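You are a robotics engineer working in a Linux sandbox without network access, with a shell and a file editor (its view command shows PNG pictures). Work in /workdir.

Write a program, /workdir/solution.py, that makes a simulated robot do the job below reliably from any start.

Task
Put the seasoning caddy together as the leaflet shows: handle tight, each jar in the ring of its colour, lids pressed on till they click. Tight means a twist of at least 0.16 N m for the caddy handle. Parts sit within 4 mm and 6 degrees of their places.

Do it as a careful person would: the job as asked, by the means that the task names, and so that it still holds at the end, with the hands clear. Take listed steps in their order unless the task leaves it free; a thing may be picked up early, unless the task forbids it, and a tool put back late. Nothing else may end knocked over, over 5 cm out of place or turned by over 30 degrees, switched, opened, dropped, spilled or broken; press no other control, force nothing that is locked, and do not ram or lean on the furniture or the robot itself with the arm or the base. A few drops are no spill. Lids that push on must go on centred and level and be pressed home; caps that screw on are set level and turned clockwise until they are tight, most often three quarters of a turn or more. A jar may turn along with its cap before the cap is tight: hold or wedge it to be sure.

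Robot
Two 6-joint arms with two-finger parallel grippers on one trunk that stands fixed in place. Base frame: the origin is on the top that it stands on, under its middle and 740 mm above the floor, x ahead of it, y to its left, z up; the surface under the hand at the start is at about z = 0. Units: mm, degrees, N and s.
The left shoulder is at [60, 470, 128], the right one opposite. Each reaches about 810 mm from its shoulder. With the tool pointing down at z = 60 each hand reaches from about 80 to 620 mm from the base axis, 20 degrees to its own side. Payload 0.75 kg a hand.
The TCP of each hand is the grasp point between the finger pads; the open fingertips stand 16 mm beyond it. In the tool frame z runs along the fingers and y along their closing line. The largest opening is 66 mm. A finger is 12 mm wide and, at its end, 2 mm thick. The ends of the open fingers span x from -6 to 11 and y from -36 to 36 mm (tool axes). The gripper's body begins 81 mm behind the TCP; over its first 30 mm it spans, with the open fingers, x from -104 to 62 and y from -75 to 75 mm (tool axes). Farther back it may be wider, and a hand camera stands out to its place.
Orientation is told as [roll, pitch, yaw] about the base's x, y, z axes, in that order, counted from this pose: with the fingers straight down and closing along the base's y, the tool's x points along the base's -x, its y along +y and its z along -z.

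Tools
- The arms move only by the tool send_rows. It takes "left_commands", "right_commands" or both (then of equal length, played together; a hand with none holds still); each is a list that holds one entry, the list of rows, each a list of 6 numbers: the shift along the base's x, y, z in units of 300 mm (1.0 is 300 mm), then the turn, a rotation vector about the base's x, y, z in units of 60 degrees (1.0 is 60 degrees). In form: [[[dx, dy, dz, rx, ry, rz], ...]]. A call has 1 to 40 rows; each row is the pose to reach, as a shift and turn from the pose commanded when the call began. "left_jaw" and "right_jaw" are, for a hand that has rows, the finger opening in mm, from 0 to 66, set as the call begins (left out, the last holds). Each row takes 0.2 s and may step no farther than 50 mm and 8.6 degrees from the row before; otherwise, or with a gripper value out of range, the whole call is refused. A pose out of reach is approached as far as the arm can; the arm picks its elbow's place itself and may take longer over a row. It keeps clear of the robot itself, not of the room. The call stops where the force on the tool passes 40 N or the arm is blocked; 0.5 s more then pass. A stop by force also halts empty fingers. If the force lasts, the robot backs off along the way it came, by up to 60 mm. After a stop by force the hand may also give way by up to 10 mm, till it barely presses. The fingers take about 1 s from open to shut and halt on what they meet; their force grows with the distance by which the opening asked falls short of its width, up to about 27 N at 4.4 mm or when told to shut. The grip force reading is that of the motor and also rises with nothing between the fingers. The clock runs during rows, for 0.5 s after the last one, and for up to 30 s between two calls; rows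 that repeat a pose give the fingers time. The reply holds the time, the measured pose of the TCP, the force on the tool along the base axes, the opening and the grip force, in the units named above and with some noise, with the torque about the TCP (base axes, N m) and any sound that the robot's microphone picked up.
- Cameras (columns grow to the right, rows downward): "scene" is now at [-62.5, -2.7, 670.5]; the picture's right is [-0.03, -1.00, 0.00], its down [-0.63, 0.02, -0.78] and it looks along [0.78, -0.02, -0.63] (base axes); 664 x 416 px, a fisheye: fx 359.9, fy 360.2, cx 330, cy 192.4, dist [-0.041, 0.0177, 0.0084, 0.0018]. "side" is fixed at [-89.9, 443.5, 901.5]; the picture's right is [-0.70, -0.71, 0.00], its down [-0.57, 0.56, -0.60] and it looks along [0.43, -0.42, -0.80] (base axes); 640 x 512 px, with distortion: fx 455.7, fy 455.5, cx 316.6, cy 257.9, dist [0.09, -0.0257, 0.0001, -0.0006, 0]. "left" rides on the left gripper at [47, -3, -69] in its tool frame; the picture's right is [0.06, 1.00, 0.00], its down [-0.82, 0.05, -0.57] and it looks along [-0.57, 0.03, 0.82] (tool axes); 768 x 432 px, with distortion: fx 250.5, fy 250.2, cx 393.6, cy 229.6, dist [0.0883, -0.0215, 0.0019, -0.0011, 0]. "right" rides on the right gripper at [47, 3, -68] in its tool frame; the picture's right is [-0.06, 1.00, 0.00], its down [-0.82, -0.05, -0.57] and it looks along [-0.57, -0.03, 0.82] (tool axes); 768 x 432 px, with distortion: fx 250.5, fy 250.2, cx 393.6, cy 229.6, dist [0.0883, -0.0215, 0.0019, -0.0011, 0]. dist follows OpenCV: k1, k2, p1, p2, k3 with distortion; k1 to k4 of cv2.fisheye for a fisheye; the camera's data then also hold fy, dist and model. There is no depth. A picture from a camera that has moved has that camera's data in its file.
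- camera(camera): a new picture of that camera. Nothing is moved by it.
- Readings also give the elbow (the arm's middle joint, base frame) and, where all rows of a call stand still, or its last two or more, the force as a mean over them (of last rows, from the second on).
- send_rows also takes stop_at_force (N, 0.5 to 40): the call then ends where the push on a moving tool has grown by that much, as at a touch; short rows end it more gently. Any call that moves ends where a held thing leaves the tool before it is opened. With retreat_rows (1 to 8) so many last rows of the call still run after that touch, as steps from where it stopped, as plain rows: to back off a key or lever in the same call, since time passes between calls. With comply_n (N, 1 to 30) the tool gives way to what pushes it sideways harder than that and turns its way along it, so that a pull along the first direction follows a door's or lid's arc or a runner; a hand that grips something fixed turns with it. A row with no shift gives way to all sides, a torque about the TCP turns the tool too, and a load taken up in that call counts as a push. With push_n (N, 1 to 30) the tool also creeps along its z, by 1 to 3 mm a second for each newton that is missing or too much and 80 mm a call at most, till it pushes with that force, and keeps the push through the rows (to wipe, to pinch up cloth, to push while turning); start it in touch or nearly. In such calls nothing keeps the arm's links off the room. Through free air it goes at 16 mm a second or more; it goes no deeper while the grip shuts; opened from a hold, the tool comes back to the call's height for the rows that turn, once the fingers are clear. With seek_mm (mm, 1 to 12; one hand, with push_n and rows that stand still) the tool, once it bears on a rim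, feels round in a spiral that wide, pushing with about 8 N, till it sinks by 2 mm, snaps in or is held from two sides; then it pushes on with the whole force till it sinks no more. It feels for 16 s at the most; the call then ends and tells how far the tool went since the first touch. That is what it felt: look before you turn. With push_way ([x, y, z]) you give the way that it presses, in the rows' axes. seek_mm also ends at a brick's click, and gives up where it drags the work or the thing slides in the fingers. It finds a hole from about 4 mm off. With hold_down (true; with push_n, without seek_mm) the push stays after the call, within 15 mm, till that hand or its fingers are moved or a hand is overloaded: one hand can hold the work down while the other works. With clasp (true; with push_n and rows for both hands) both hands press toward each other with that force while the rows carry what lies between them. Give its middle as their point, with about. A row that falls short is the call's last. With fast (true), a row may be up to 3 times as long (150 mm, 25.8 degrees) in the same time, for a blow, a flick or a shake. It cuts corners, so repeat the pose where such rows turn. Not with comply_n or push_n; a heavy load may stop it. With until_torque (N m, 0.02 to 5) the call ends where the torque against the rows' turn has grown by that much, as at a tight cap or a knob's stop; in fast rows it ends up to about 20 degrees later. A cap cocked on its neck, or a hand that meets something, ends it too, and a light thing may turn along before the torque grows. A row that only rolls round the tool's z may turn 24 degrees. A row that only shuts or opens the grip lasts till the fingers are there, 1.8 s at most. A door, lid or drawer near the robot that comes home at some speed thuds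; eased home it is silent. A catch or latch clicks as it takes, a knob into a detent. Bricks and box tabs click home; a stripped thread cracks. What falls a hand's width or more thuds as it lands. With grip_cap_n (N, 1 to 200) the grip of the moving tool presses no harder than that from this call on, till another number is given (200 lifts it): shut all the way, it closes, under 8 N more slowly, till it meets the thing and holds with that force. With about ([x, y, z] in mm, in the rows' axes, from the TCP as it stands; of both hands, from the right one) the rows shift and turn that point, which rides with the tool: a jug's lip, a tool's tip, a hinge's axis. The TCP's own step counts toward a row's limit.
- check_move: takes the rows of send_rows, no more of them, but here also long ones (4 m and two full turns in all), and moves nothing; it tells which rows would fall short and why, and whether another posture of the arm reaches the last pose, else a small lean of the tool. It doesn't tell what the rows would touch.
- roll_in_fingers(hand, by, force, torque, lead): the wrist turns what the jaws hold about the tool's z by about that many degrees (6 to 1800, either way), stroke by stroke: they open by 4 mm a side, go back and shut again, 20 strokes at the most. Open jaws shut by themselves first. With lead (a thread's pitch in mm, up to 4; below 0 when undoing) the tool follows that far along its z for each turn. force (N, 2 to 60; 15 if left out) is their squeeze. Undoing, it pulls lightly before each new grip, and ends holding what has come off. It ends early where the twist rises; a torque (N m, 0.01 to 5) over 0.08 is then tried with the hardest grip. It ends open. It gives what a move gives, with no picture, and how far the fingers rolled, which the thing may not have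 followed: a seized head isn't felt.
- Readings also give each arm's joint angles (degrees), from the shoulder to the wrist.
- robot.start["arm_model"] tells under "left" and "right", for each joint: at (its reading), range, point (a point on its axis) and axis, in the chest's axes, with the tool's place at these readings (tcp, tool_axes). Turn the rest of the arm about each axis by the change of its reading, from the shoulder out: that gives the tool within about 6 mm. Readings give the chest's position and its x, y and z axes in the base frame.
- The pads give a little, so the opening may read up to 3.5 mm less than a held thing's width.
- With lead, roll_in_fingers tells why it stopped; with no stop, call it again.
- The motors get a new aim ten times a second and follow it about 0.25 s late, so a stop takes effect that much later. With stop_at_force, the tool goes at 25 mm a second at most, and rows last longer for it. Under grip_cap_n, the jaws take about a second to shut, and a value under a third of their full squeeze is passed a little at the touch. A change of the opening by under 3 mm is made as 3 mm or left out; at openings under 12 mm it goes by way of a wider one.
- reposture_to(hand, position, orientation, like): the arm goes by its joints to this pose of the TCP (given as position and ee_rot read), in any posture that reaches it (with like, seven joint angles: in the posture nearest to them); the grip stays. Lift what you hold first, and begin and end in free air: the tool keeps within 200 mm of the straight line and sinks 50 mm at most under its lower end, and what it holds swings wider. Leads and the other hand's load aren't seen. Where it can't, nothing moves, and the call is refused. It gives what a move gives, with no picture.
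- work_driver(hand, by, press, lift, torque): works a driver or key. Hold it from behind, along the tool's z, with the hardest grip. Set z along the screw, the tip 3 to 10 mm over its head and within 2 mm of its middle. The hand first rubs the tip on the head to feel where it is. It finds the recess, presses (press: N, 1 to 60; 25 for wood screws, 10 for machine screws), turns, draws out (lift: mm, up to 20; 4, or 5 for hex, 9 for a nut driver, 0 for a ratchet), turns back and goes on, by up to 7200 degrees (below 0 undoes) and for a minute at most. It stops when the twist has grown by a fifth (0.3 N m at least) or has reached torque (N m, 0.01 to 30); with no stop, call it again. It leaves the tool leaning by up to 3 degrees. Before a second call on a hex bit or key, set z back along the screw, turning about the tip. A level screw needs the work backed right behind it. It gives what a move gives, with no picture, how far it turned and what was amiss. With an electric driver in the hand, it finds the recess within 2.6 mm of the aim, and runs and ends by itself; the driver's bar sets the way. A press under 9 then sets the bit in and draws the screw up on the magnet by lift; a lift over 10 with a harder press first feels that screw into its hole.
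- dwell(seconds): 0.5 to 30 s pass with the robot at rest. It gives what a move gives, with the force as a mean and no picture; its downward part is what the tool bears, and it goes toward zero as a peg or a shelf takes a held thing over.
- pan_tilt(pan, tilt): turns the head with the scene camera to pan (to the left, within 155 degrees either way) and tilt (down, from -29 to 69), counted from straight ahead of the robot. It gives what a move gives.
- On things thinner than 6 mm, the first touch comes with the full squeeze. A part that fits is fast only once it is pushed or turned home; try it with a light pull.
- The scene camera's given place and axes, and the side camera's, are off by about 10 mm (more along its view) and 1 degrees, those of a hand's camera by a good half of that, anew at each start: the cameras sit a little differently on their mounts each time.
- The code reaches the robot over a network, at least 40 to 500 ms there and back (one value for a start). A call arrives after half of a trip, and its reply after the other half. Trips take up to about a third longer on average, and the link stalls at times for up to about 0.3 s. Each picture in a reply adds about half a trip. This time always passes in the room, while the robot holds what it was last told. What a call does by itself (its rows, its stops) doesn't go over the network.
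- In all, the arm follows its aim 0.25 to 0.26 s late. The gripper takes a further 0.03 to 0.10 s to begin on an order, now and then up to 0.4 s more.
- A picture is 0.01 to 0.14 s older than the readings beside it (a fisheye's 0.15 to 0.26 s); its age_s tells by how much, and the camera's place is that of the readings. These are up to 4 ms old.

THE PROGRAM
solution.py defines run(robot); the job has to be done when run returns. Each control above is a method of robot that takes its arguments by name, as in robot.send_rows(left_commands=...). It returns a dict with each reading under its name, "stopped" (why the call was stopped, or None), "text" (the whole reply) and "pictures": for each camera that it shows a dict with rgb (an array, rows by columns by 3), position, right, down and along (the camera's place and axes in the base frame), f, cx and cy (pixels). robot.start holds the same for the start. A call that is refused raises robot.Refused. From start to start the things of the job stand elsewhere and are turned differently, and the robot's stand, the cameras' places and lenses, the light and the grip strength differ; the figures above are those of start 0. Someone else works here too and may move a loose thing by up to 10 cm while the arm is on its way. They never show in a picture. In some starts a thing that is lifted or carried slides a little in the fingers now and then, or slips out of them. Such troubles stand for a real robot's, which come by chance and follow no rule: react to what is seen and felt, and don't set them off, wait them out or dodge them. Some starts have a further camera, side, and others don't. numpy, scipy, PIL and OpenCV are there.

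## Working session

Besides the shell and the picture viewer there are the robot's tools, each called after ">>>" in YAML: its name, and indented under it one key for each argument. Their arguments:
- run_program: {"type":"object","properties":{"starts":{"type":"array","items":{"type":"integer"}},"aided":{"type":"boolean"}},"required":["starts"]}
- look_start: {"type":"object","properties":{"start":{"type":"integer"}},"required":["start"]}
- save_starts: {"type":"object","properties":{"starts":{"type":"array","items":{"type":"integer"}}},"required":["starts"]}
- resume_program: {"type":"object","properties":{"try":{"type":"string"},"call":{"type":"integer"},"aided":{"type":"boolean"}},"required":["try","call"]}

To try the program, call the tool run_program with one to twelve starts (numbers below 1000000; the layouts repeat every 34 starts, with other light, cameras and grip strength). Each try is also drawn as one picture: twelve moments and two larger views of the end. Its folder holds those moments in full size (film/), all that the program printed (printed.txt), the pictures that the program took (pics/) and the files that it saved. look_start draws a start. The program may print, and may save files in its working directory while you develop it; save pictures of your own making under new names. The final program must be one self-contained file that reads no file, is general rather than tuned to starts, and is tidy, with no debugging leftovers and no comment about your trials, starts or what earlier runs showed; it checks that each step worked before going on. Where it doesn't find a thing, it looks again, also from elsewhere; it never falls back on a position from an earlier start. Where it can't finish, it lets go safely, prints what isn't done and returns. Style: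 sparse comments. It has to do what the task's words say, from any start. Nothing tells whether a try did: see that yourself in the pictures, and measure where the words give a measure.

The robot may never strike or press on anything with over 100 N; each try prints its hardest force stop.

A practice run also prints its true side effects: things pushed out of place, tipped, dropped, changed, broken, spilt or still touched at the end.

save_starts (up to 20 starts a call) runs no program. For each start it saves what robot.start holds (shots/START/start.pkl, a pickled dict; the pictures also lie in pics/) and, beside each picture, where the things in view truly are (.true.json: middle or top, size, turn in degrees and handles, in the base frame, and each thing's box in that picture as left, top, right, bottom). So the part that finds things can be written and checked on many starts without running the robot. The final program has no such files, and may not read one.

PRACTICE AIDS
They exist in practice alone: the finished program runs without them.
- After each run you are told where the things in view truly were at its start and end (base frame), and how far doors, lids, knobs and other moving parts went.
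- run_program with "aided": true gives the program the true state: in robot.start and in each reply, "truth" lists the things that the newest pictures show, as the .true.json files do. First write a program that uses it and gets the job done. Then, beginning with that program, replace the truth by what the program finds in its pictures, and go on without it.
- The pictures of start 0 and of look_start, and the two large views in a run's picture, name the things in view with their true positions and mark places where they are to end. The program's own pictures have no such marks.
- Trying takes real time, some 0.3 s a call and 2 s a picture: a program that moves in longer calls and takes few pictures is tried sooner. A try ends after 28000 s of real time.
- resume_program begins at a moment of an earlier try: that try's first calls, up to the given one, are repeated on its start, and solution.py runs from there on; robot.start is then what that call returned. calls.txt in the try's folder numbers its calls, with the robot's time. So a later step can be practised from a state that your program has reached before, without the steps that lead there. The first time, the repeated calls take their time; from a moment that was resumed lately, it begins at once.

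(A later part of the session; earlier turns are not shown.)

>>> run_program:
  starts: [0,1,2,3,4,8,10,16,17,24,29,31]
  aided: true

```text
start 0: the program ran to its end; ended at 163 s after 474 calls; force stops 0; side effects: none; picture: runs/009_start0/film.png
truly, at the start (base frame, mm): caddy base middle [329.0, -18.0, 31.0], turned -103.0 degrees; brass spacer middle [136.0, 352.0, 13.0], turned -115.0 degrees; brass spacer middle [497.0, 208.0, 8.0], turned -92.0 degrees; brass spacer middle [501.0, 424.0, 8.0], turned -59.0 degrees; brass spacer middle [450.0, 368.0, 23.0], turned 4.0 degrees; jar holder plate middle [352.0, 246.0, 23.0], turned -93.0 degrees; chilli flake jar middle [340.0, -192.0, 43.0], turned -90.0 degrees; seasoning spoon middle [420.0, -210.0, 65.0], turned -90.0 degrees; sugar jar middle [327.0, -273.0, 43.0], turned 36.0 degrees; seasoning spoon middle [420.0, -280.0, 65.0], turned -90.0 degrees; peanut jar middle [340.0, -356.0, 43.0], turned -90.0 degrees; seasoning spoon middle [420.0, -350.0, 65.0], turned -90.0 degrees; green chilli jar middle [504.0, -393.0, 33.0], turned 79.0 degrees; seasoning spoon middle [420.0, -420.0, 65.0], turned -90.0 degrees; caddy handle middle [554.0, 398.0, 12.0], turned 71.0 degrees; jar lid middle [149.0, -112.0, 13.0], turned 25.0 degrees
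truly, at the end (base frame, mm): caddy base middle [329.0, -18.0, 31.0], turned -103.0 degrees; brass spacer middle [136.0, 352.0, 13.0], turned -115.0 degrees; brass spacer middle [497.0, 208.0, 8.0], turned -92.0 degrees; brass spacer middle [501.0, 424.0, 8.0], turned -59.0 degrees; brass spacer middle [450.0, 368.0, 23.0], turned 4.0 degrees; jar holder plate middle [352.0, 246.0, 23.0], turned -93.0 degrees; chilli flake jar middle [340.0, -192.0, 43.0], turned -90.0 degrees; seasoning spoon middle [420.0, -210.0, 65.0], turned -90.0 degrees; sugar jar middle [327.0, -273.0, 43.0], turned 36.0 degrees; seasoning spoon middle [420.0, -280.0, 65.0], turned -90.0 degrees; peanut jar middle [340.0, -356.0, 43.0], turned -90.0 degrees; seasoning spoon middle [420.0, -350.0, 65.0], turned -90.0 degrees; green chilli jar middle [504.0, -393.0, 33.0], turned 79.0 degrees; seasoning spoon middle [420.0, -420.0, 65.0], turned -90.0 degrees; caddy handle middle [554.0, 398.0, 12.0], turned 71.0 degrees; jar lid middle [149.0, -112.0, 13.0], turned 25.0 degrees

start 1: the program ran to its end; ended at 632 s after 377 calls; force stops 0; side effects: none; picture: runs/009_start1/film.png
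truly, at the start (base frame, mm): caddy base middle [313.0, -115.0, 31.0], turned -94.0 degrees; brass spacer middle [181.0, 233.0, 8.0], turned 100.0 degrees; brass spacer middle [449.0, 300.0, 23.0], turned -169.0 degrees; brass spacer middle [217.0, 38.0, 23.0], turned 118.0 degrees; brass spacer middle [514.0, 283.0, 13.0], turned -101.0 degrees; jar holder plate middle [367.0, 122.0, 23.0], turned 14.0 degrees; chilli flake jar middle [164.0, -43.0, 33.0], turned -175.0 degrees; seasoning spoon middle [420.0, -310.0, 65.0], turned -90.0 degrees; sugar jar middle [340.0, -374.0, 43.0], turned -90.0 degrees; seasoning spoon middle [420.0, -380.0, 65.0], turned -90.0 degrees; peanut jar middle [340.0, -456.0, 43.0], turned -90.0 degrees; seasoning spoon middle [420.0, -450.0, 65.0], turned -90.0 degrees; green chilli jar middle [202.0, -618.0, 33.0], turned 20.0 degrees; seasoning spoon middle [420.0, -520.0, 65.0], turned -90.0 degrees; caddy handle middle [149.0, 317.0, 12.0], turned 49.0 degrees; jar lid middle [315.0, -294.0, 23.0], turned 144.0 degrees
truly, at the end (base frame, mm): caddy base middle [313.0, -115.0, 31.0], turned -94.0 degrees; brass spacer middle [181.0, 233.0, 8.0], turned 100.0 degrees; brass spacer middle [449.0, 300.0, 23.0], turned -169.0 degrees; brass spacer middle [217.0, 38.0, 23.0], turned 118.0 degrees; brass spacer middle [514.0, 283.0, 13.0], turned -101.0 degrees; jar holder plate middle [367.0, 122.0, 23.0], turned 14.0 degrees; chilli flake jar middle [164.0, -43.0, 33.0], turned -175.0 degrees; seasoning spoon middle [420.0, -310.0, 65.0], turned -90.0 degrees; sugar jar middle [340.0, -374.0, 43.0], turned -90.0 degrees; seasoning spoon middle [420.0, -380.0, 65.0], turned -90.0 degrees; peanut jar middle [340.0, -456.0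, 43.0], turned -90.0 degrees; seasoning spoon middle [420.0, -450.0, 65.0], turned -90.0 degrees; green chilli jar middle [202.0, -618.0, 33.0], turned 20.0 degrees; seasoning spoon middle [420.0, -520.0, 65.0], turned -90.0 degrees; caddy handle middle [149.0, 317.0, 12.0], turned 49.0 degrees; jar lid middle [315.0, -294.0, 23.0], turned 144.0 degrees

start 2: the program ran to its end; ended at 687 s after 374 calls; force stops 0; side effects: none; picture: runs/009_start2/film.png
truly, at the start (base frame, mm): caddy base middle [259.0, -134.0, 31.0], turned -92.0 degrees; brass spacer middle [229.0, 233.0, 23.0], turned 41.0 degrees; brass spacer middle [161.0, 20.0, 13.0], turned 18.0 degrees; brass spacer middle [212.0, -22.0, 8.0], turned -1.0 degrees; brass spacer middle [159.0, 315.0, 13.0], turned -58.0 degrees; jar holder plate middle [325.0, 110.0, 23.0], turned -90.0 degrees; chilli flake jar middle [500.0, -430.0, 33.0], turned 58.0 degrees; seasoning spoon middle [420.0, -310.0, 65.0], turned -90.0 degrees; sugar jar middle [358.0, -368.0, 43.0], turned 30.0 degrees; seasoning spoon middle [420.0, -380.0, 65.0], turned -90.0 degrees; peanut jar middle [340.0, -456.0, 43.0], turned -90.0 degrees; seasoning spoon middle [420.0, -450.0, 65.0], turned -90.0 degrees; green chilli jar middle [264.0, -633.0, 33.0], turned 106.0 degrees; seasoning spoon middle [420.0, -520.0, 65.0], turned -90.0 degrees; caddy handle middle [511.0, 241.0, 12.0], turned 45.0 degrees; jar lid middle [177.0, -285.0, 15.0], turned -121.0 degrees
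truly, at the end (base frame, mm): caddy base middle [259.0, -134.0, 31.0], turned -92.0 degrees; brass spacer middle [229.0, 233.0, 23.0], turned 41.0 degrees; brass spacer middle [161.0, 20.0, 13.0], turned 18.0 degrees; brass spacer middle [212.0, -22.0, 8.0], turned -1.0 degrees; brass spacer middle [159.0, 315.0, 13.0], turned -58.0 degrees; jar holder plate middle [325.0, 110.0, 23.0], turned -90.0 degrees; chilli flake jar middle [500.0, -430.0, 33.0], turned 58.0 degrees; seasoning spoon middle [420.0, -310.0, 65.0], turned -90.0 degrees; sugar jar middle [358.0, -368.0, 43.0], turned 30.0 degrees; seasoning spoon middle [420.0, -380.0, 65.0], turned -90.0 degrees; peanut jar middle [340.0, -456.0, 43.0], turned -90.0 degrees; seasoning spoon middle [420.0, -450.0, 65.0], turned -90.0 degrees; green chilli jar middle [264.0, -633.0, 33.0], turned 106.0 degrees; seasoning spoon middle [420.0, -520.0, 65.0], turned -90.0 degrees; caddy handle middle [511.0, 241.0, 12.0], turned 45.0 degrees; jar lid middle [177.0, -285.0, 15.0], turned -121.0 degrees

start 3: the program ran to its end; ended at 131 s after 74 calls; force stops 0; side effects: none; picture: runs/009_start3/film.png
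truly, at the start (base frame, mm): caddy base middle [299.0, 25.0, 31.0], turned -85.0 degrees; brass spacer middle [230.0, 410.0, 23.0], turned 90.0 degrees; brass spacer middle [495.0, 301.0, 13.0], turned -51.0 degrees; brass spacer middle [371.0, 456.0, 13.0], turned 1.0 degrees; brass spacer middle [508.0, 380.0, 13.0], turned 49.0 degrees; jar holder plate middle [279.0, 268.0, 23.0], turned 110.0 degrees; chilli flake jar middle [297.0, -131.0, 43.0], turned 12.0 degrees; seasoning spoon middle [420.0, -160.0, 65.0], turned -90.0 degrees; sugar jar middle [320.0, -215.0, 43.0], turned 115.0 degrees; seasoning spoon middle [420.0, -230.0, 65.0], turned -90.0 degrees; peanut jar middle [283.0, -313.0, 43.0], turned 175.0 degrees; seasoning spoon middle [420.0, -300.0, 65.0], turned -90.0 degrees; green chilli jar middle [373.0, -324.0, 43.0], turned -84.0 degrees; seasoning spoon middle [420.0, -370.0, 65.0], turned -90.0 degrees; caddy handle middle [459.0, 322.0, 19.0], turned -6.0 degrees; jar lid middle [192.0, -136.0, 21.0], turned -60.0 degrees
truly, at the end (base frame, mm): caddy base middle [299.0, 25.0, 31.0], turned -85.0 degrees; brass spacer middle [230.0, 410.0, 23.0], turned 90.0 degrees; brass spacer middle [495.0, 301.0, 13.0], turned -51.0 degrees; brass spacer middle [371.0, 456.0, 13.0], turned 1.0 degrees; brass spacer middle [508.0, 380.0, 13.0], turned 49.0 degrees; jar holder plate middle [279.0, 268.0, 23.0], turned 110.0 degrees; chilli flake jar middle [297.0, -131.0, 43.0], turned 12.0 degrees; seasoning spoon middle [420.0, -160.0, 65.0], turned -90.0 degrees; sugar jar middle [320.0, -215.0, 43.0], turned 115.0 degrees; seasoning spoon middle [420.0, -230.0, 65.0], turned -90.0 degrees; peanut jar middle [283.0, -313.0, 43.0], turned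 175.0 degrees; seasoning spoon middle [420.0, -300.0, 65.0], turned -90.0 degrees; green chilli jar middle [373.0, -324.0, 43.0], turned -84.0 degrees; seasoning spoon middle [420.0, -370.0, 65.0], turned -90.0 degrees; caddy handle middle [459.0, 322.0, 19.0], turned -6.0 degrees; jar lid middle [192.0, -136.0, 21.0], turned -60.0 degrees

start 4: the program ran to its end; ended at 132 s after 76 calls; force stops 0; side effects: none; picture: runs/009_start4/film.png
truly, at the start (base frame, mm): caddy base middle [293.0, 32.0, 31.0], turned -92.0 degrees; brass spacer middle [175.0, 429.0, 8.0], turned 88.0 degrees; brass spacer middle [201.0, 335.0, 23.0], turned -91.0 degrees; brass spacer middle [310.0, 481.0, 8.0], turned 177.0 degrees; brass spacer middle [492.0, 370.0, 13.0], turned -97.0 degrees; jar holder plate middle [317.0, 279.0, 23.0], turned -93.0 degrees; chilli flake jar middle [449.0, -73.0, 38.0], turned 70.0 degrees; seasoning spoon middle [423.0, -152.0, 65.0], turned -82.0 degrees; sugar jar middle [360.0, -220.0, 43.0], turned -32.0 degrees; seasoning spoon middle [434.0, -221.0, 65.0], turned -82.0 degrees; peanut jar middle [366.0, -308.0, 43.0], turned -82.0 degrees; seasoning spoon middle [444.0, -290.0, 65.0], turned -82.0 degrees; green chilli jar middle [432.0, -435.0, 39.0], turned -107.0 degrees; seasoning spoon middle [454.0, -359.0, 65.0], turned -82.0 degrees; caddy handle middle [462.0, 491.0, 12.0], turned 110.0 degrees; jar lid middle [344.0, -132.0, 23.0], turned 79.0 degrees
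truly, at the end (base frame, mm): caddy base middle [293.0, 32.0, 31.0], turned -92.0 degrees; brass spacer middle [175.0, 429.0, 8.0], turned 88.0 degrees; brass spacer middle [201.0, 335.0, 23.0], turned -91.0 degrees; brass spacer middle [310.0, 481.0, 8.0], turned 177.0 degrees; brass spacer middle [492.0, 370.0, 13.0], turned -97.0 degrees; jar holder plate middle [317.0, 279.0, 23.0], turned -93.0 degrees; chilli flake jar middle [449.0, -73.0, 38.0], turned 70.0 degrees; seasoning spoon middle [423.0, -152.0, 65.0], turned -82.0 degrees; sugar jar middle [360.0, -220.0, 43.0], turned -32.0 degrees; seasoning spoon middle [434.0, -221.0, 65.0], turned -82.0 degrees; peanut jar middle [366.0, -308.0, 43.0], turned -82.0 degrees; seasoning spoon middle [444.0, -290.0, 65.0], turned -82.0 degrees; green chilli jar middle [432.0, -435.0, 39.0], turned -107.0 degrees; seasoning spoon middle [454.0, -359.0, 65.0], turned -82.0 degrees; caddy handle middle [462.0, 491.0, 12.0], turned 110.0 degrees; jar lid middle [344.0, -132.0, 23.0], turned 79.0 degrees

start 8: the program ran to its end; ended at 148 s after 76 calls; force stops 0; side effects: none; picture: runs/009_start8/film.png
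truly, at the start (base frame, mm): caddy base middle [287.0, 76.0, 31.0], turned -94.0 degrees; brass spacer middle [189.0, 428.0, 23.0], turned 170.0 degrees; brass spacer middle [493.0, 376.0, 13.0], turned 133.0 degrees; brass spacer middle [463.0, 260.0, 13.0], turned 10.0 degrees; brass spacer middle [200.0, 529.0, 8.0], turned 176.0 degrees; jar holder plate middle [301.0, 320.0, 23.0], turned -94.0 degrees; chilli flake jar middle [477.0, -233.0, 33.0], turned -94.0 degrees; seasoning spoon middle [420.0, -110.0, 65.0], turned -90.0 degrees; sugar jar middle [340.0, -174.0, 43.0], turned -90.0 degrees; seasoning spoon middle [420.0, -180.0, 65.0], turned -90.0 degrees; peanut jar middle [340.0, -256.0, 43.0], turned -90.0 degrees; seasoning spoon middle [420.0, -250.0, 65.0], turned -90.0 degrees; green chilli jar middle [296.0, -419.0, 33.0], turned -41.0 degrees; seasoning spoon middle [420.0, -320.0, 65.0], turned -90.0 degrees; caddy handle middle [378.0, 501.0, 19.0], turned 156.0 degrees; jar lid middle [451.0, 14.0, 13.0], turned -160.0 degrees
truly, at the end (base frame, mm): caddy base middle [287.0, 76.0, 31.0], turned -94.0 degrees; brass spacer middle [189.0, 428.0, 23.0], turned 170.0 degrees; brass spacer middle [493.0, 376.0, 13.0], turned 133.0 degrees; brass spacer middle [463.0, 260.0, 13.0], turned 10.0 degrees; brass spacer middle [200.0, 529.0, 8.0], turned 176.0 degrees; jar holder plate middle [301.0, 320.0, 23.0], turned -94.0 degrees; chilli flake jar middle [477.0, -233.0, 33.0], turned -94.0 degrees; seasoning spoon middle [420.0, -110.0, 65.0], turned -90.0 degrees; sugar jar middle [340.0, -174.0, 43.0], turned -90.0 degrees; seasoning spoon middle [420.0, -180.0, 65.0], turned -90.0 degrees; peanut jar middle [340.0, -256.0, 43.0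], turned -90.0 degrees; seasoning spoon middle [420.0, -250.0, 65.0], turned -90.0 degrees; green chilli jar middle [296.0, -419.0, 33.0], turned -41.0 degrees; seasoning spoon middle [420.0, -320.0, 65.0], turned -90.0 degrees; caddy handle middle [378.0, 501.0, 19.0], turned 156.0 degrees; jar lid middle [451.0, 14.0, 13.0], turned -160.0 degrees

start 10: the program ran to its end; ended at 139 s after 75 calls; force stops 0; side effects: none; picture: runs/009_start10/film.png
truly, at the start (base frame, mm): caddy base middle [287.0, -122.0, 31.0], turned -88.0 degrees; brass spacer middle [185.0, 266.0, 13.0], turned -125.0 degrees; brass spacer middle [232.0, 330.0, 8.0], turned 179.0 degrees; brass spacer middle [499.0, 213.0, 13.0], turned -116.0 degrees; brass spacer middle [290.0, 286.0, 23.0], turned -114.0 degrees; jar holder plate middle [298.0, 121.0, 23.0], turned -68.0 degrees; chilli flake jar middle [454.0, -194.0, 33.0], turned -74.0 degrees; seasoning spoon middle [410.0, -307.0, 65.0], turned -89.0 degrees; sugar jar middle [331.0, -372.0, 43.0], turned -89.0 degrees; seasoning spoon middle [411.0, -377.0, 65.0], turned -89.0 degrees; peanut jar middle [331.0, -454.0, 43.0], turned -89.0 degrees; seasoning spoon middle [411.0, -447.0, 65.0], turned -89.0 degrees; green chilli jar middle [415.0, -596.0, 38.0], turned 81.0 degrees; seasoning spoon middle [412.0, -517.0, 65.0], turned -89.0 degrees; caddy handle middle [494.0, 16.0, 12.0], turned -4.0 degrees; jar lid middle [349.0, -276.0, 23.0], turned 152.0 degrees
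truly, at the end (base frame, mm): caddy base middle [287.0, -122.0, 31.0], turned -88.0 degrees; brass spacer middle [185.0, 266.0, 13.0], turned -125.0 degrees; brass spacer middle [232.0, 330.0, 8.0], turned 179.0 degrees; brass spacer middle [499.0, 213.0, 13.0], turned -116.0 degrees; brass spacer middle [290.0, 286.0, 23.0], turned -114.0 degrees; jar holder plate middle [298.0, 121.0, 23.0], turned -68.0 degrees; chilli flake jar middle [454.0, -194.0, 33.0], turned -74.0 degrees; seasoning spoon middle [410.0, -307.0, 65.0], turned -89.0 degrees; sugar jar middle [331.0, -372.0, 43.0], turned -89.0 degrees; seasoning spoon middle [411.0, -377.0, 65.0], turned -89.0 degrees; peanut jar middle [331.0, -454.0, 43.0], turned -89.0 degrees; seasoning spoon middle [411.0, -447.0, 65.0], turned -89.0 degrees; green chilli jar middle [415.0, -596.0, 38.0], turned 81.0 degrees; seasoning spoon middle [412.0, -517.0, 65.0], turned -89.0 degrees; caddy handle middle [494.0, 16.0, 12.0], turned -4.0 degrees; jar lid middle [349.0, -276.0, 23.0], turned 152.0 degrees

start 16: the program ran to its end; ended at 128 s after 70 calls; force stops 0; side effects: none; picture: runs/009_start16/film.png
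truly, at the start (base frame, mm): caddy base middle [263.0, -126.0, 31.0], turned -95.0 degrees; brass spacer middle [136.0, 260.0, 13.0], turned -9.0 degrees; brass spacer middle [340.0, 272.0, 23.0], turned -89.0 degrees; brass spacer middle [207.0, 334.0, 8.0], turned -10.0 degrees; brass spacer middle [481.0, 307.0, 13.0], turned -132.0 degrees; jar holder plate middle [297.0, 122.0, 23.0], turned -80.0 degrees; chilli flake jar middle [445.0, -234.0, 38.0], turned 160.0 degrees; seasoning spoon middle [420.0, -310.0, 65.0], turned -90.0 degrees; sugar jar middle [340.0, -374.0, 43.0], turned -90.0 degrees; seasoning spoon middle [420.0, -380.0, 65.0], turned -90.0 degrees; peanut jar middle [340.0, -456.0, 43.0], turned -90.0 degrees; seasoning spoon middle [420.0, -450.0, 65.0], turned -90.0 degrees; green chilli jar middle [217.0, -298.0, 43.0], turned 143.0 degrees; seasoning spoon middle [420.0, -520.0, 65.0], turned -90.0 degrees; caddy handle middle [533.0, 150.0, 12.0], turned -34.0 degrees; jar lid middle [512.0, -441.0, 13.0], turned 70.0 degrees
truly, at the end (base frame, mm): caddy base middle [263.0, -126.0, 31.0], turned -95.0 degrees; brass spacer middle [136.0, 260.0, 13.0], turned -9.0 degrees; brass spacer middle [340.0, 272.0, 23.0], turned -89.0 degrees; brass spacer middle [207.0, 334.0, 8.0], turned -10.0 degrees; brass spacer middle [481.0, 307.0, 13.0], turned -132.0 degrees; jar holder plate middle [297.0, 122.0, 23.0], turned -80.0 degrees; chilli flake jar middle [445.0, -234.0, 38.0], turned 160.0 degrees; seasoning spoon middle [420.0, -310.0, 65.0], turned -90.0 degrees; sugar jar middle [340.0, -374.0, 43.0], turned -90.0 degrees; seasoning spoon middle [420.0, -380.0, 65.0], turned -90.0 degrees; peanut jar middle [340.0, -456.0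, 43.0], turned -90.0 degrees; seasoning spoon middle [420.0, -450.0, 65.0], turned -90.0 degrees; green chilli jar middle [217.0, -298.0, 43.0], turned 143.0 degrees; seasoning spoon middle [420.0, -520.0, 65.0], turned -90.0 degrees; caddy handle middle [533.0, 150.0, 12.0], turned -34.0 degrees; jar lid middle [512.0, -441.0, 13.0], turned 70.0 degrees

start 17: the program ran to its end; ended at 145 s after 77 calls; force stops 0; side effects: none; picture: runs/009_start17/film.png
truly, at the start (base frame, mm): caddy base middle [293.0, -140.0, 31.0], turned -90.0 degrees; brass spacer middle [138.0, 242.0, 13.0], turned -176.0 degrees; brass spacer middle [505.0, 107.0, 13.0], turned -44.0 degrees; brass spacer middle [399.0, 272.0, 23.0], turned -1.0 degrees; brass spacer middle [185.0, 321.0, 13.0], turned -87.0 degrees; jar holder plate middle [315.0, 114.0, 23.0], turned -89.0 degrees; chilli flake jar middle [221.0, -446.0, 43.0], turned -94.0 degrees; seasoning spoon middle [420.0, -310.0, 65.0], turned -90.0 degrees; sugar jar middle [340.0, -374.0, 43.0], turned -90.0 degrees; seasoning spoon middle [420.0, -380.0, 65.0], turned -90.0 degrees; peanut jar middle [340.0, -456.0, 43.0], turned -90.0 degrees; seasoning spoon middle [420.0, -450.0, 65.0], turned -90.0 degrees; green chilli jar middle [512.0, -549.0, 33.0], turned 36.0 degrees; seasoning spoon middle [420.0, -520.0, 65.0], turned -90.0 degrees; caddy handle middle [454.0, 207.0, 17.0], turned 23.0 degrees; jar lid middle [453.0, -246.0, 20.0], turned -11.0 degrees
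truly, at the end (base frame, mm): caddy base middle [293.0, -140.0, 31.0], turned -90.0 degrees; brass spacer middle [138.0, 242.0, 13.0], turned -176.0 degrees; brass spacer middle [505.0, 107.0, 13.0], turned -44.0 degrees; brass spacer middle [399.0, 272.0, 23.0], turned -1.0 degrees; brass spacer middle [185.0, 321.0, 13.0], turned -87.0 degrees; jar holder plate middle [315.0, 114.0, 23.0], turned -89.0 degrees; chilli flake jar middle [221.0, -446.0, 43.0], turned -94.0 degrees; seasoning spoon middle [420.0, -310.0, 65.0], turned -90.0 degrees; sugar jar middle [340.0, -374.0, 43.0], turned -90.0 degrees; seasoning spoon middle [420.0, -380.0, 65.0], turned -90.0 degrees; peanut jar middle [340.0, -456.0, 43.0], turned -90.0 degrees; seasoning spoon middle [420.0, -450.0, 65.0], turned -90.0 degrees; green chilli jar middle [512.0, -549.0, 33.0], turned 36.0 degrees; seasoning spoon middle [420.0, -520.0, 65.0], turned -90.0 degrees; caddy handle middle [454.0, 207.0, 17.0], turned 23.0 degrees; jar lid middle [453.0, -246.0, 20.0], turned -11.0 degrees

start 24: the program ran to its end; ended at 145 s after 72 calls; force stops 0; side effects: none; picture: runs/009_start24/film.png
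truly, at the start (base frame, mm): caddy base middle [254.0, -116.0, 31.0], turned -88.0 degrees; brass spacer middle [189.0, 262.0, 8.0], turned -94.0 degrees; brass spacer middle [148.0, 27.0, 13.0], turned 33.0 degrees; brass spacer middle [285.0, 267.0, 23.0], turned 90.0 degrees; brass spacer middle [511.0, 271.0, 13.0], turned -90.0 degrees; jar holder plate middle [326.0, 141.0, 23.0], turned -94.0 degrees; chilli flake jar middle [347.0, -288.0, 43.0], turned 85.0 degrees; seasoning spoon middle [433.0, -310.0, 65.0], turned -90.0 degrees; sugar jar middle [353.0, -375.0, 43.0], turned -90.0 degrees; seasoning spoon middle [433.0, -380.0, 65.0], turned -90.0 degrees; peanut jar middle [354.0, -457.0, 43.0], turned -90.0 degrees; seasoning spoon middle [434.0, -450.0, 65.0], turned -90.0 degrees; green chilli jar middle [410.0, -608.0, 33.0], turned -167.0 degrees; seasoning spoon middle [435.0, -520.0, 65.0], turned -90.0 degrees; caddy handle middle [401.0, 266.0, 22.0], turned 51.0 degrees; jar lid middle [325.0, -548.0, 23.0], turned 42.0 degrees
truly, at the end (base frame, mm): caddy base middle [254.0, -116.0, 31.0], turned -88.0 degrees; brass spacer middle [189.0, 262.0, 8.0], turned -94.0 degrees; brass spacer middle [148.0, 27.0, 13.0], turned 33.0 degrees; brass spacer middle [285.0, 267.0, 23.0], turned 90.0 degrees; brass spacer middle [511.0, 271.0, 13.0], turned -90.0 degrees; jar holder plate middle [326.0, 141.0, 23.0], turned -94.0 degrees; chilli flake jar middle [347.0, -288.0, 43.0], turned 85.0 degrees; seasoning spoon middle [433.0, -310.0, 65.0], turned -90.0 degrees; sugar jar middle [353.0, -375.0, 43.0], turned -90.0 degrees; seasoning spoon middle [433.0, -380.0, 65.0], turned -90.0 degrees; peanut jar middle [354.0, -457.0, 43.0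], turned -90.0 degrees; seasoning spoon middle [434.0, -450.0, 65.0], turned -90.0 degrees; green chilli jar middle [410.0, -608.0, 33.0], turned -167.0 degrees; seasoning spoon middle [435.0, -520.0, 65.0], turned -90.0 degrees; caddy handle middle [401.0, 266.0, 22.0], turned 51.0 degrees; jar lid middle [325.0, -548.0, 23.0], turned 42.0 degrees

start 29: the program ran to its end; ended at 162 s after 75 calls; force stops 0; side effects: none; picture: runs/009_start29/film.png
truly, at the start (base frame, mm): caddy base middle [311.0, -28.0, 31.0], turned -88.0 degrees; brass spacer middle [177.0, 312.0, 8.0], turned -87.0 degrees; brass spacer middle [169.0, 82.0, 13.0], turned -33.0 degrees; brass spacer middle [472.0, 266.0, 8.0], turned 91.0 degrees; brass spacer middle [205.0, 225.0, 23.0], turned -50.0 degrees; jar holder plate middle [325.0, 210.0, 23.0], turned -90.0 degrees; chilli flake jar middle [340.0, -192.0, 43.0], turned -90.0 degrees; seasoning spoon middle [420.0, -210.0, 65.0], turned -90.0 degrees; sugar jar middle [294.0, -267.0, 43.0], turned 112.0 degrees; seasoning spoon middle [420.0, -280.0, 65.0], turned -90.0 degrees; peanut jar middle [340.0, -356.0, 43.0], turned -90.0 degrees; seasoning spoon middle [420.0, -350.0, 65.0], turned -90.0 degrees; green chilli jar middle [473.0, -231.0, 38.0], turned -87.0 degrees; seasoning spoon middle [420.0, -420.0, 65.0], turned -90.0 degrees; caddy handle middle [522.0, 374.0, 12.0], turned 126.0 degrees; jar lid middle [132.0, -101.0, 13.0], turned 8.0 degrees
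truly, at the end (base frame, mm): caddy base middle [311.0, -28.0, 31.0], turned -88.0 degrees; brass spacer middle [177.0, 312.0, 8.0], turned -87.0 degrees; brass spacer middle [169.0, 82.0, 13.0], turned -33.0 degrees; brass spacer middle [472.0, 266.0, 8.0], turned 91.0 degrees; brass spacer middle [205.0, 225.0, 23.0], turned -50.0 degrees; jar holder plate middle [325.0, 210.0, 23.0], turned -90.0 degrees; chilli flake jar middle [340.0, -192.0, 43.0], turned -90.0 degrees; seasoning spoon middle [420.0, -210.0, 65.0], turned -90.0 degrees; sugar jar middle [294.0, -267.0, 43.0], turned 112.0 degrees; seasoning spoon middle [420.0, -280.0, 65.0], turned -90.0 degrees; peanut jar middle [340.0, -356.0, 43.0], turned -90.0 degrees; seasoning spoon middle [420.0, -350.0, 65.0], turned -90.0 degrees; green chilli jar middle [473.0, -231.0, 38.0], turned -87.0 degrees; seasoning spoon middle [420.0, -420.0, 65.0], turned -90.0 degrees; caddy handle middle [522.0, 374.0, 12.0], turned 126.0 degrees; jar lid middle [132.0, -101.0, 13.0], turned 8.0 degrees

start 31: the program ran to its end; ended at 163 s after 77 calls; force stops 0; side effects: none; picture: runs/009_start31/film.png
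truly, at the start (base frame, mm): caddy base middle [310.0, -221.0, 31.0], turned 178.0 degrees; brass spacer middle [198.0, 182.0, 23.0], turned 168.0 degrees; brass spacer middle [183.0, -157.0, 13.0], turned -7.0 degrees; brass spacer middle [286.0, 206.0, 8.0], turned -3.0 degrees; brass spacer middle [386.0, 223.0, 13.0], turned -53.0 degrees; jar holder plate middle [309.0, 6.0, 23.0], turned -91.0 degrees; chilli flake jar middle [485.0, -576.0, 33.0], turned -173.0 degrees; seasoning spoon middle [420.0, -410.0, 65.0], turned -90.0 degrees; sugar jar middle [340.0, -474.0, 43.0], turned -90.0 degrees; seasoning spoon middle [420.0, -480.0, 65.0], turned -90.0 degrees; peanut jar middle [307.0, -558.0, 43.0], turned -74.0 degrees; seasoning spoon middle [420.0, -550.0, 65.0], turned -90.0 degrees; green chilli jar middle [151.0, -663.0, 33.0], turned 1.0 degrees; seasoning spoon middle [420.0, -620.0, 65.0], turned -90.0 degrees; caddy handle middle [447.0, 140.0, 17.0], turned 32.0 degrees; jar lid middle [142.0, -347.0, 13.0], turned -31.0 degrees
truly, at the end (base frame, mm): caddy base middle [310.0, -221.0, 31.0], turned 178.0 degrees; brass spacer middle [198.0, 182.0, 23.0], turned 168.0 degrees; brass spacer middle [183.0, -157.0, 13.0], turned -7.0 degrees; brass spacer middle [286.0, 206.0, 8.0], turned -3.0 degrees; brass spacer middle [386.0, 223.0, 13.0], turned -53.0 degrees; jar holder plate middle [309.0, 6.0, 23.0], turned -91.0 degrees; chilli flake jar middle [485.0, -576.0, 33.0], turned -173.0 degrees; seasoning spoon middle [420.0, -410.0, 65.0], turned -90.0 degrees; sugar jar middle [340.0, -474.0, 43.0], turned -90.0 degrees; seasoning spoon middle [420.0, -480.0, 65.0], turned -90.0 degrees; peanut jar middle [307.0, -558.0, 43.0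], turned -74.0 degrees; seasoning spoon middle [420.0, -550.0, 65.0], turned -90.0 degrees; green chilli jar middle [151.0, -663.0, 33.0], turned 1.0 degrees; seasoning spoon middle [420.0, -620.0, 65.0], turned -90.0 degrees; caddy handle middle [447.0, 140.0, 17.0], turned 32.0 degrees; jar lid middle [142.0, -347.0, 13.0], turned -31.0 degrees
```

```bash
cd /workdir && ls -la src dev && wc -l src/*.py
```

```text
dev:
total 556
drwxr-xr-x 3 agent agent   4096 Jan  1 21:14 .
drwxr-xr-x 9 agent agent   4096 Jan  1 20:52 ..
drwxr-xr-x 2 agent agent   4096 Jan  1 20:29 __pycache__
-rw-r--r-- 1 agent agent   2066 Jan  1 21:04 cal.py
-rw-r--r-- 1 agent agent   2144 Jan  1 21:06 cal008.pkl
-rw-r--r-- 1 agent agent   1034 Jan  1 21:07 d8.py
-rw-r--r-- 1 agent agent   1886 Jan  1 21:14 dry.py
-rw-r--r-- 1 agent agent   4397 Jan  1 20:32 geo.py
-rw-r--r-- 1 agent agent 388305 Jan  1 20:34 kin.pkl
-rw-r--r-- 1 agent agent  36308 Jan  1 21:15 lib.py
-rw-r--r-- 1 agent agent   2746 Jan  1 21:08 meas.py
-rw-r--r-- 1 agent agent   1402 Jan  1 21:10 mounts.pkl
-rw-r--r-- 1 agent agent   1343 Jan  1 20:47 plot.py
-rw-r--r-- 1 agent agent   1147 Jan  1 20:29 rec.py
-rw-r--r-- 1 agent agent   1335 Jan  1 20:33 t1.py
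-rw-r--r-- 1 agent agent    989 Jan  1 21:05 t10.py
-rw-r--r-- 1 agent agent    509 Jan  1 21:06 t11.py
-rw-r--r-- 1 agent agent   2324 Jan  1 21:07 t12.py
-rw-r--r-- 1 agent agent    937 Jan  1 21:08 t13.py
-rw-r--r-- 1 agent agent   1409 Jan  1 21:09 t14.py
-rw-r--r-- 1 agent agent   2478 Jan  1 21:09 t15.py
-rw-r--r-- 1 agent agent    100 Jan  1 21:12 t16.py
-rw-r--r-- 1 agent agent   1670 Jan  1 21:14 t17.py
-rw-r--r-- 1 agent agent   1255 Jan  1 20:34 t2.py
-rw-r--r-- 1 agent agent   2132 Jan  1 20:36 t3.py
-rw-r--r-- 1 agent agent   1236 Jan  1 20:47 t4.py
-rw-r--r-- 1 agent agent    682 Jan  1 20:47 t5.py
-rw-r--r-- 1 agent agent    543 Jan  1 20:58 t6.py
-rw-r--r-- 1 agent agent    547 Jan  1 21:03 t7.py
-rw-r--r-- 1 agent agent   1248 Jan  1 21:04 t8.py
-rw-r--r-- 1 agent agent   1455 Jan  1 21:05 t9.py
-rw-r--r-- 1 agent agent    831 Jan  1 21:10 truth.py
-rw-r--r-- 1 agent agent   2725 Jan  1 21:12 vis.py
-rw-r--r-- 1 agent agent   2556 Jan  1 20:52 x1.py
-rw-r--r-- 1 agent agent   5202 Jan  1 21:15 x2.py

src:
total 56
drwxr-xr-x 2 agent agent 4096 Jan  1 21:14 .
drwxr-xr-x 9 agent agent 4096 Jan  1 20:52 ..
-rw-r--r-- 1 agent agent 3060 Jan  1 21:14 a_geom.py
-rw-r--r-- 1 agent agent 9246 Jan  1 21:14 b_arm.py
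-rw-r--r-- 1 agent agent 9013 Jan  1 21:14 c_view.py
-rw-r--r-- 1 agent agent 6637 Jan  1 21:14 d_shapes.py
-rw-r--r-- 1 agent agent 2439 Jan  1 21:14 e_rig.py
-rw-r--r-- 1 agent agent 2234 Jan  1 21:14 f_room.py
-rw-r--r-- 1 agent agent 3679 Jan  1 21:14 g_cell.py
  115 src/a_geom.py
  199 src/b_arm.py
  188 src/c_view.py
  134 src/d_shapes.py
   54 src/e_rig.py
   44 src/f_room.py
   69 src/g_cell.py
  803 total
```

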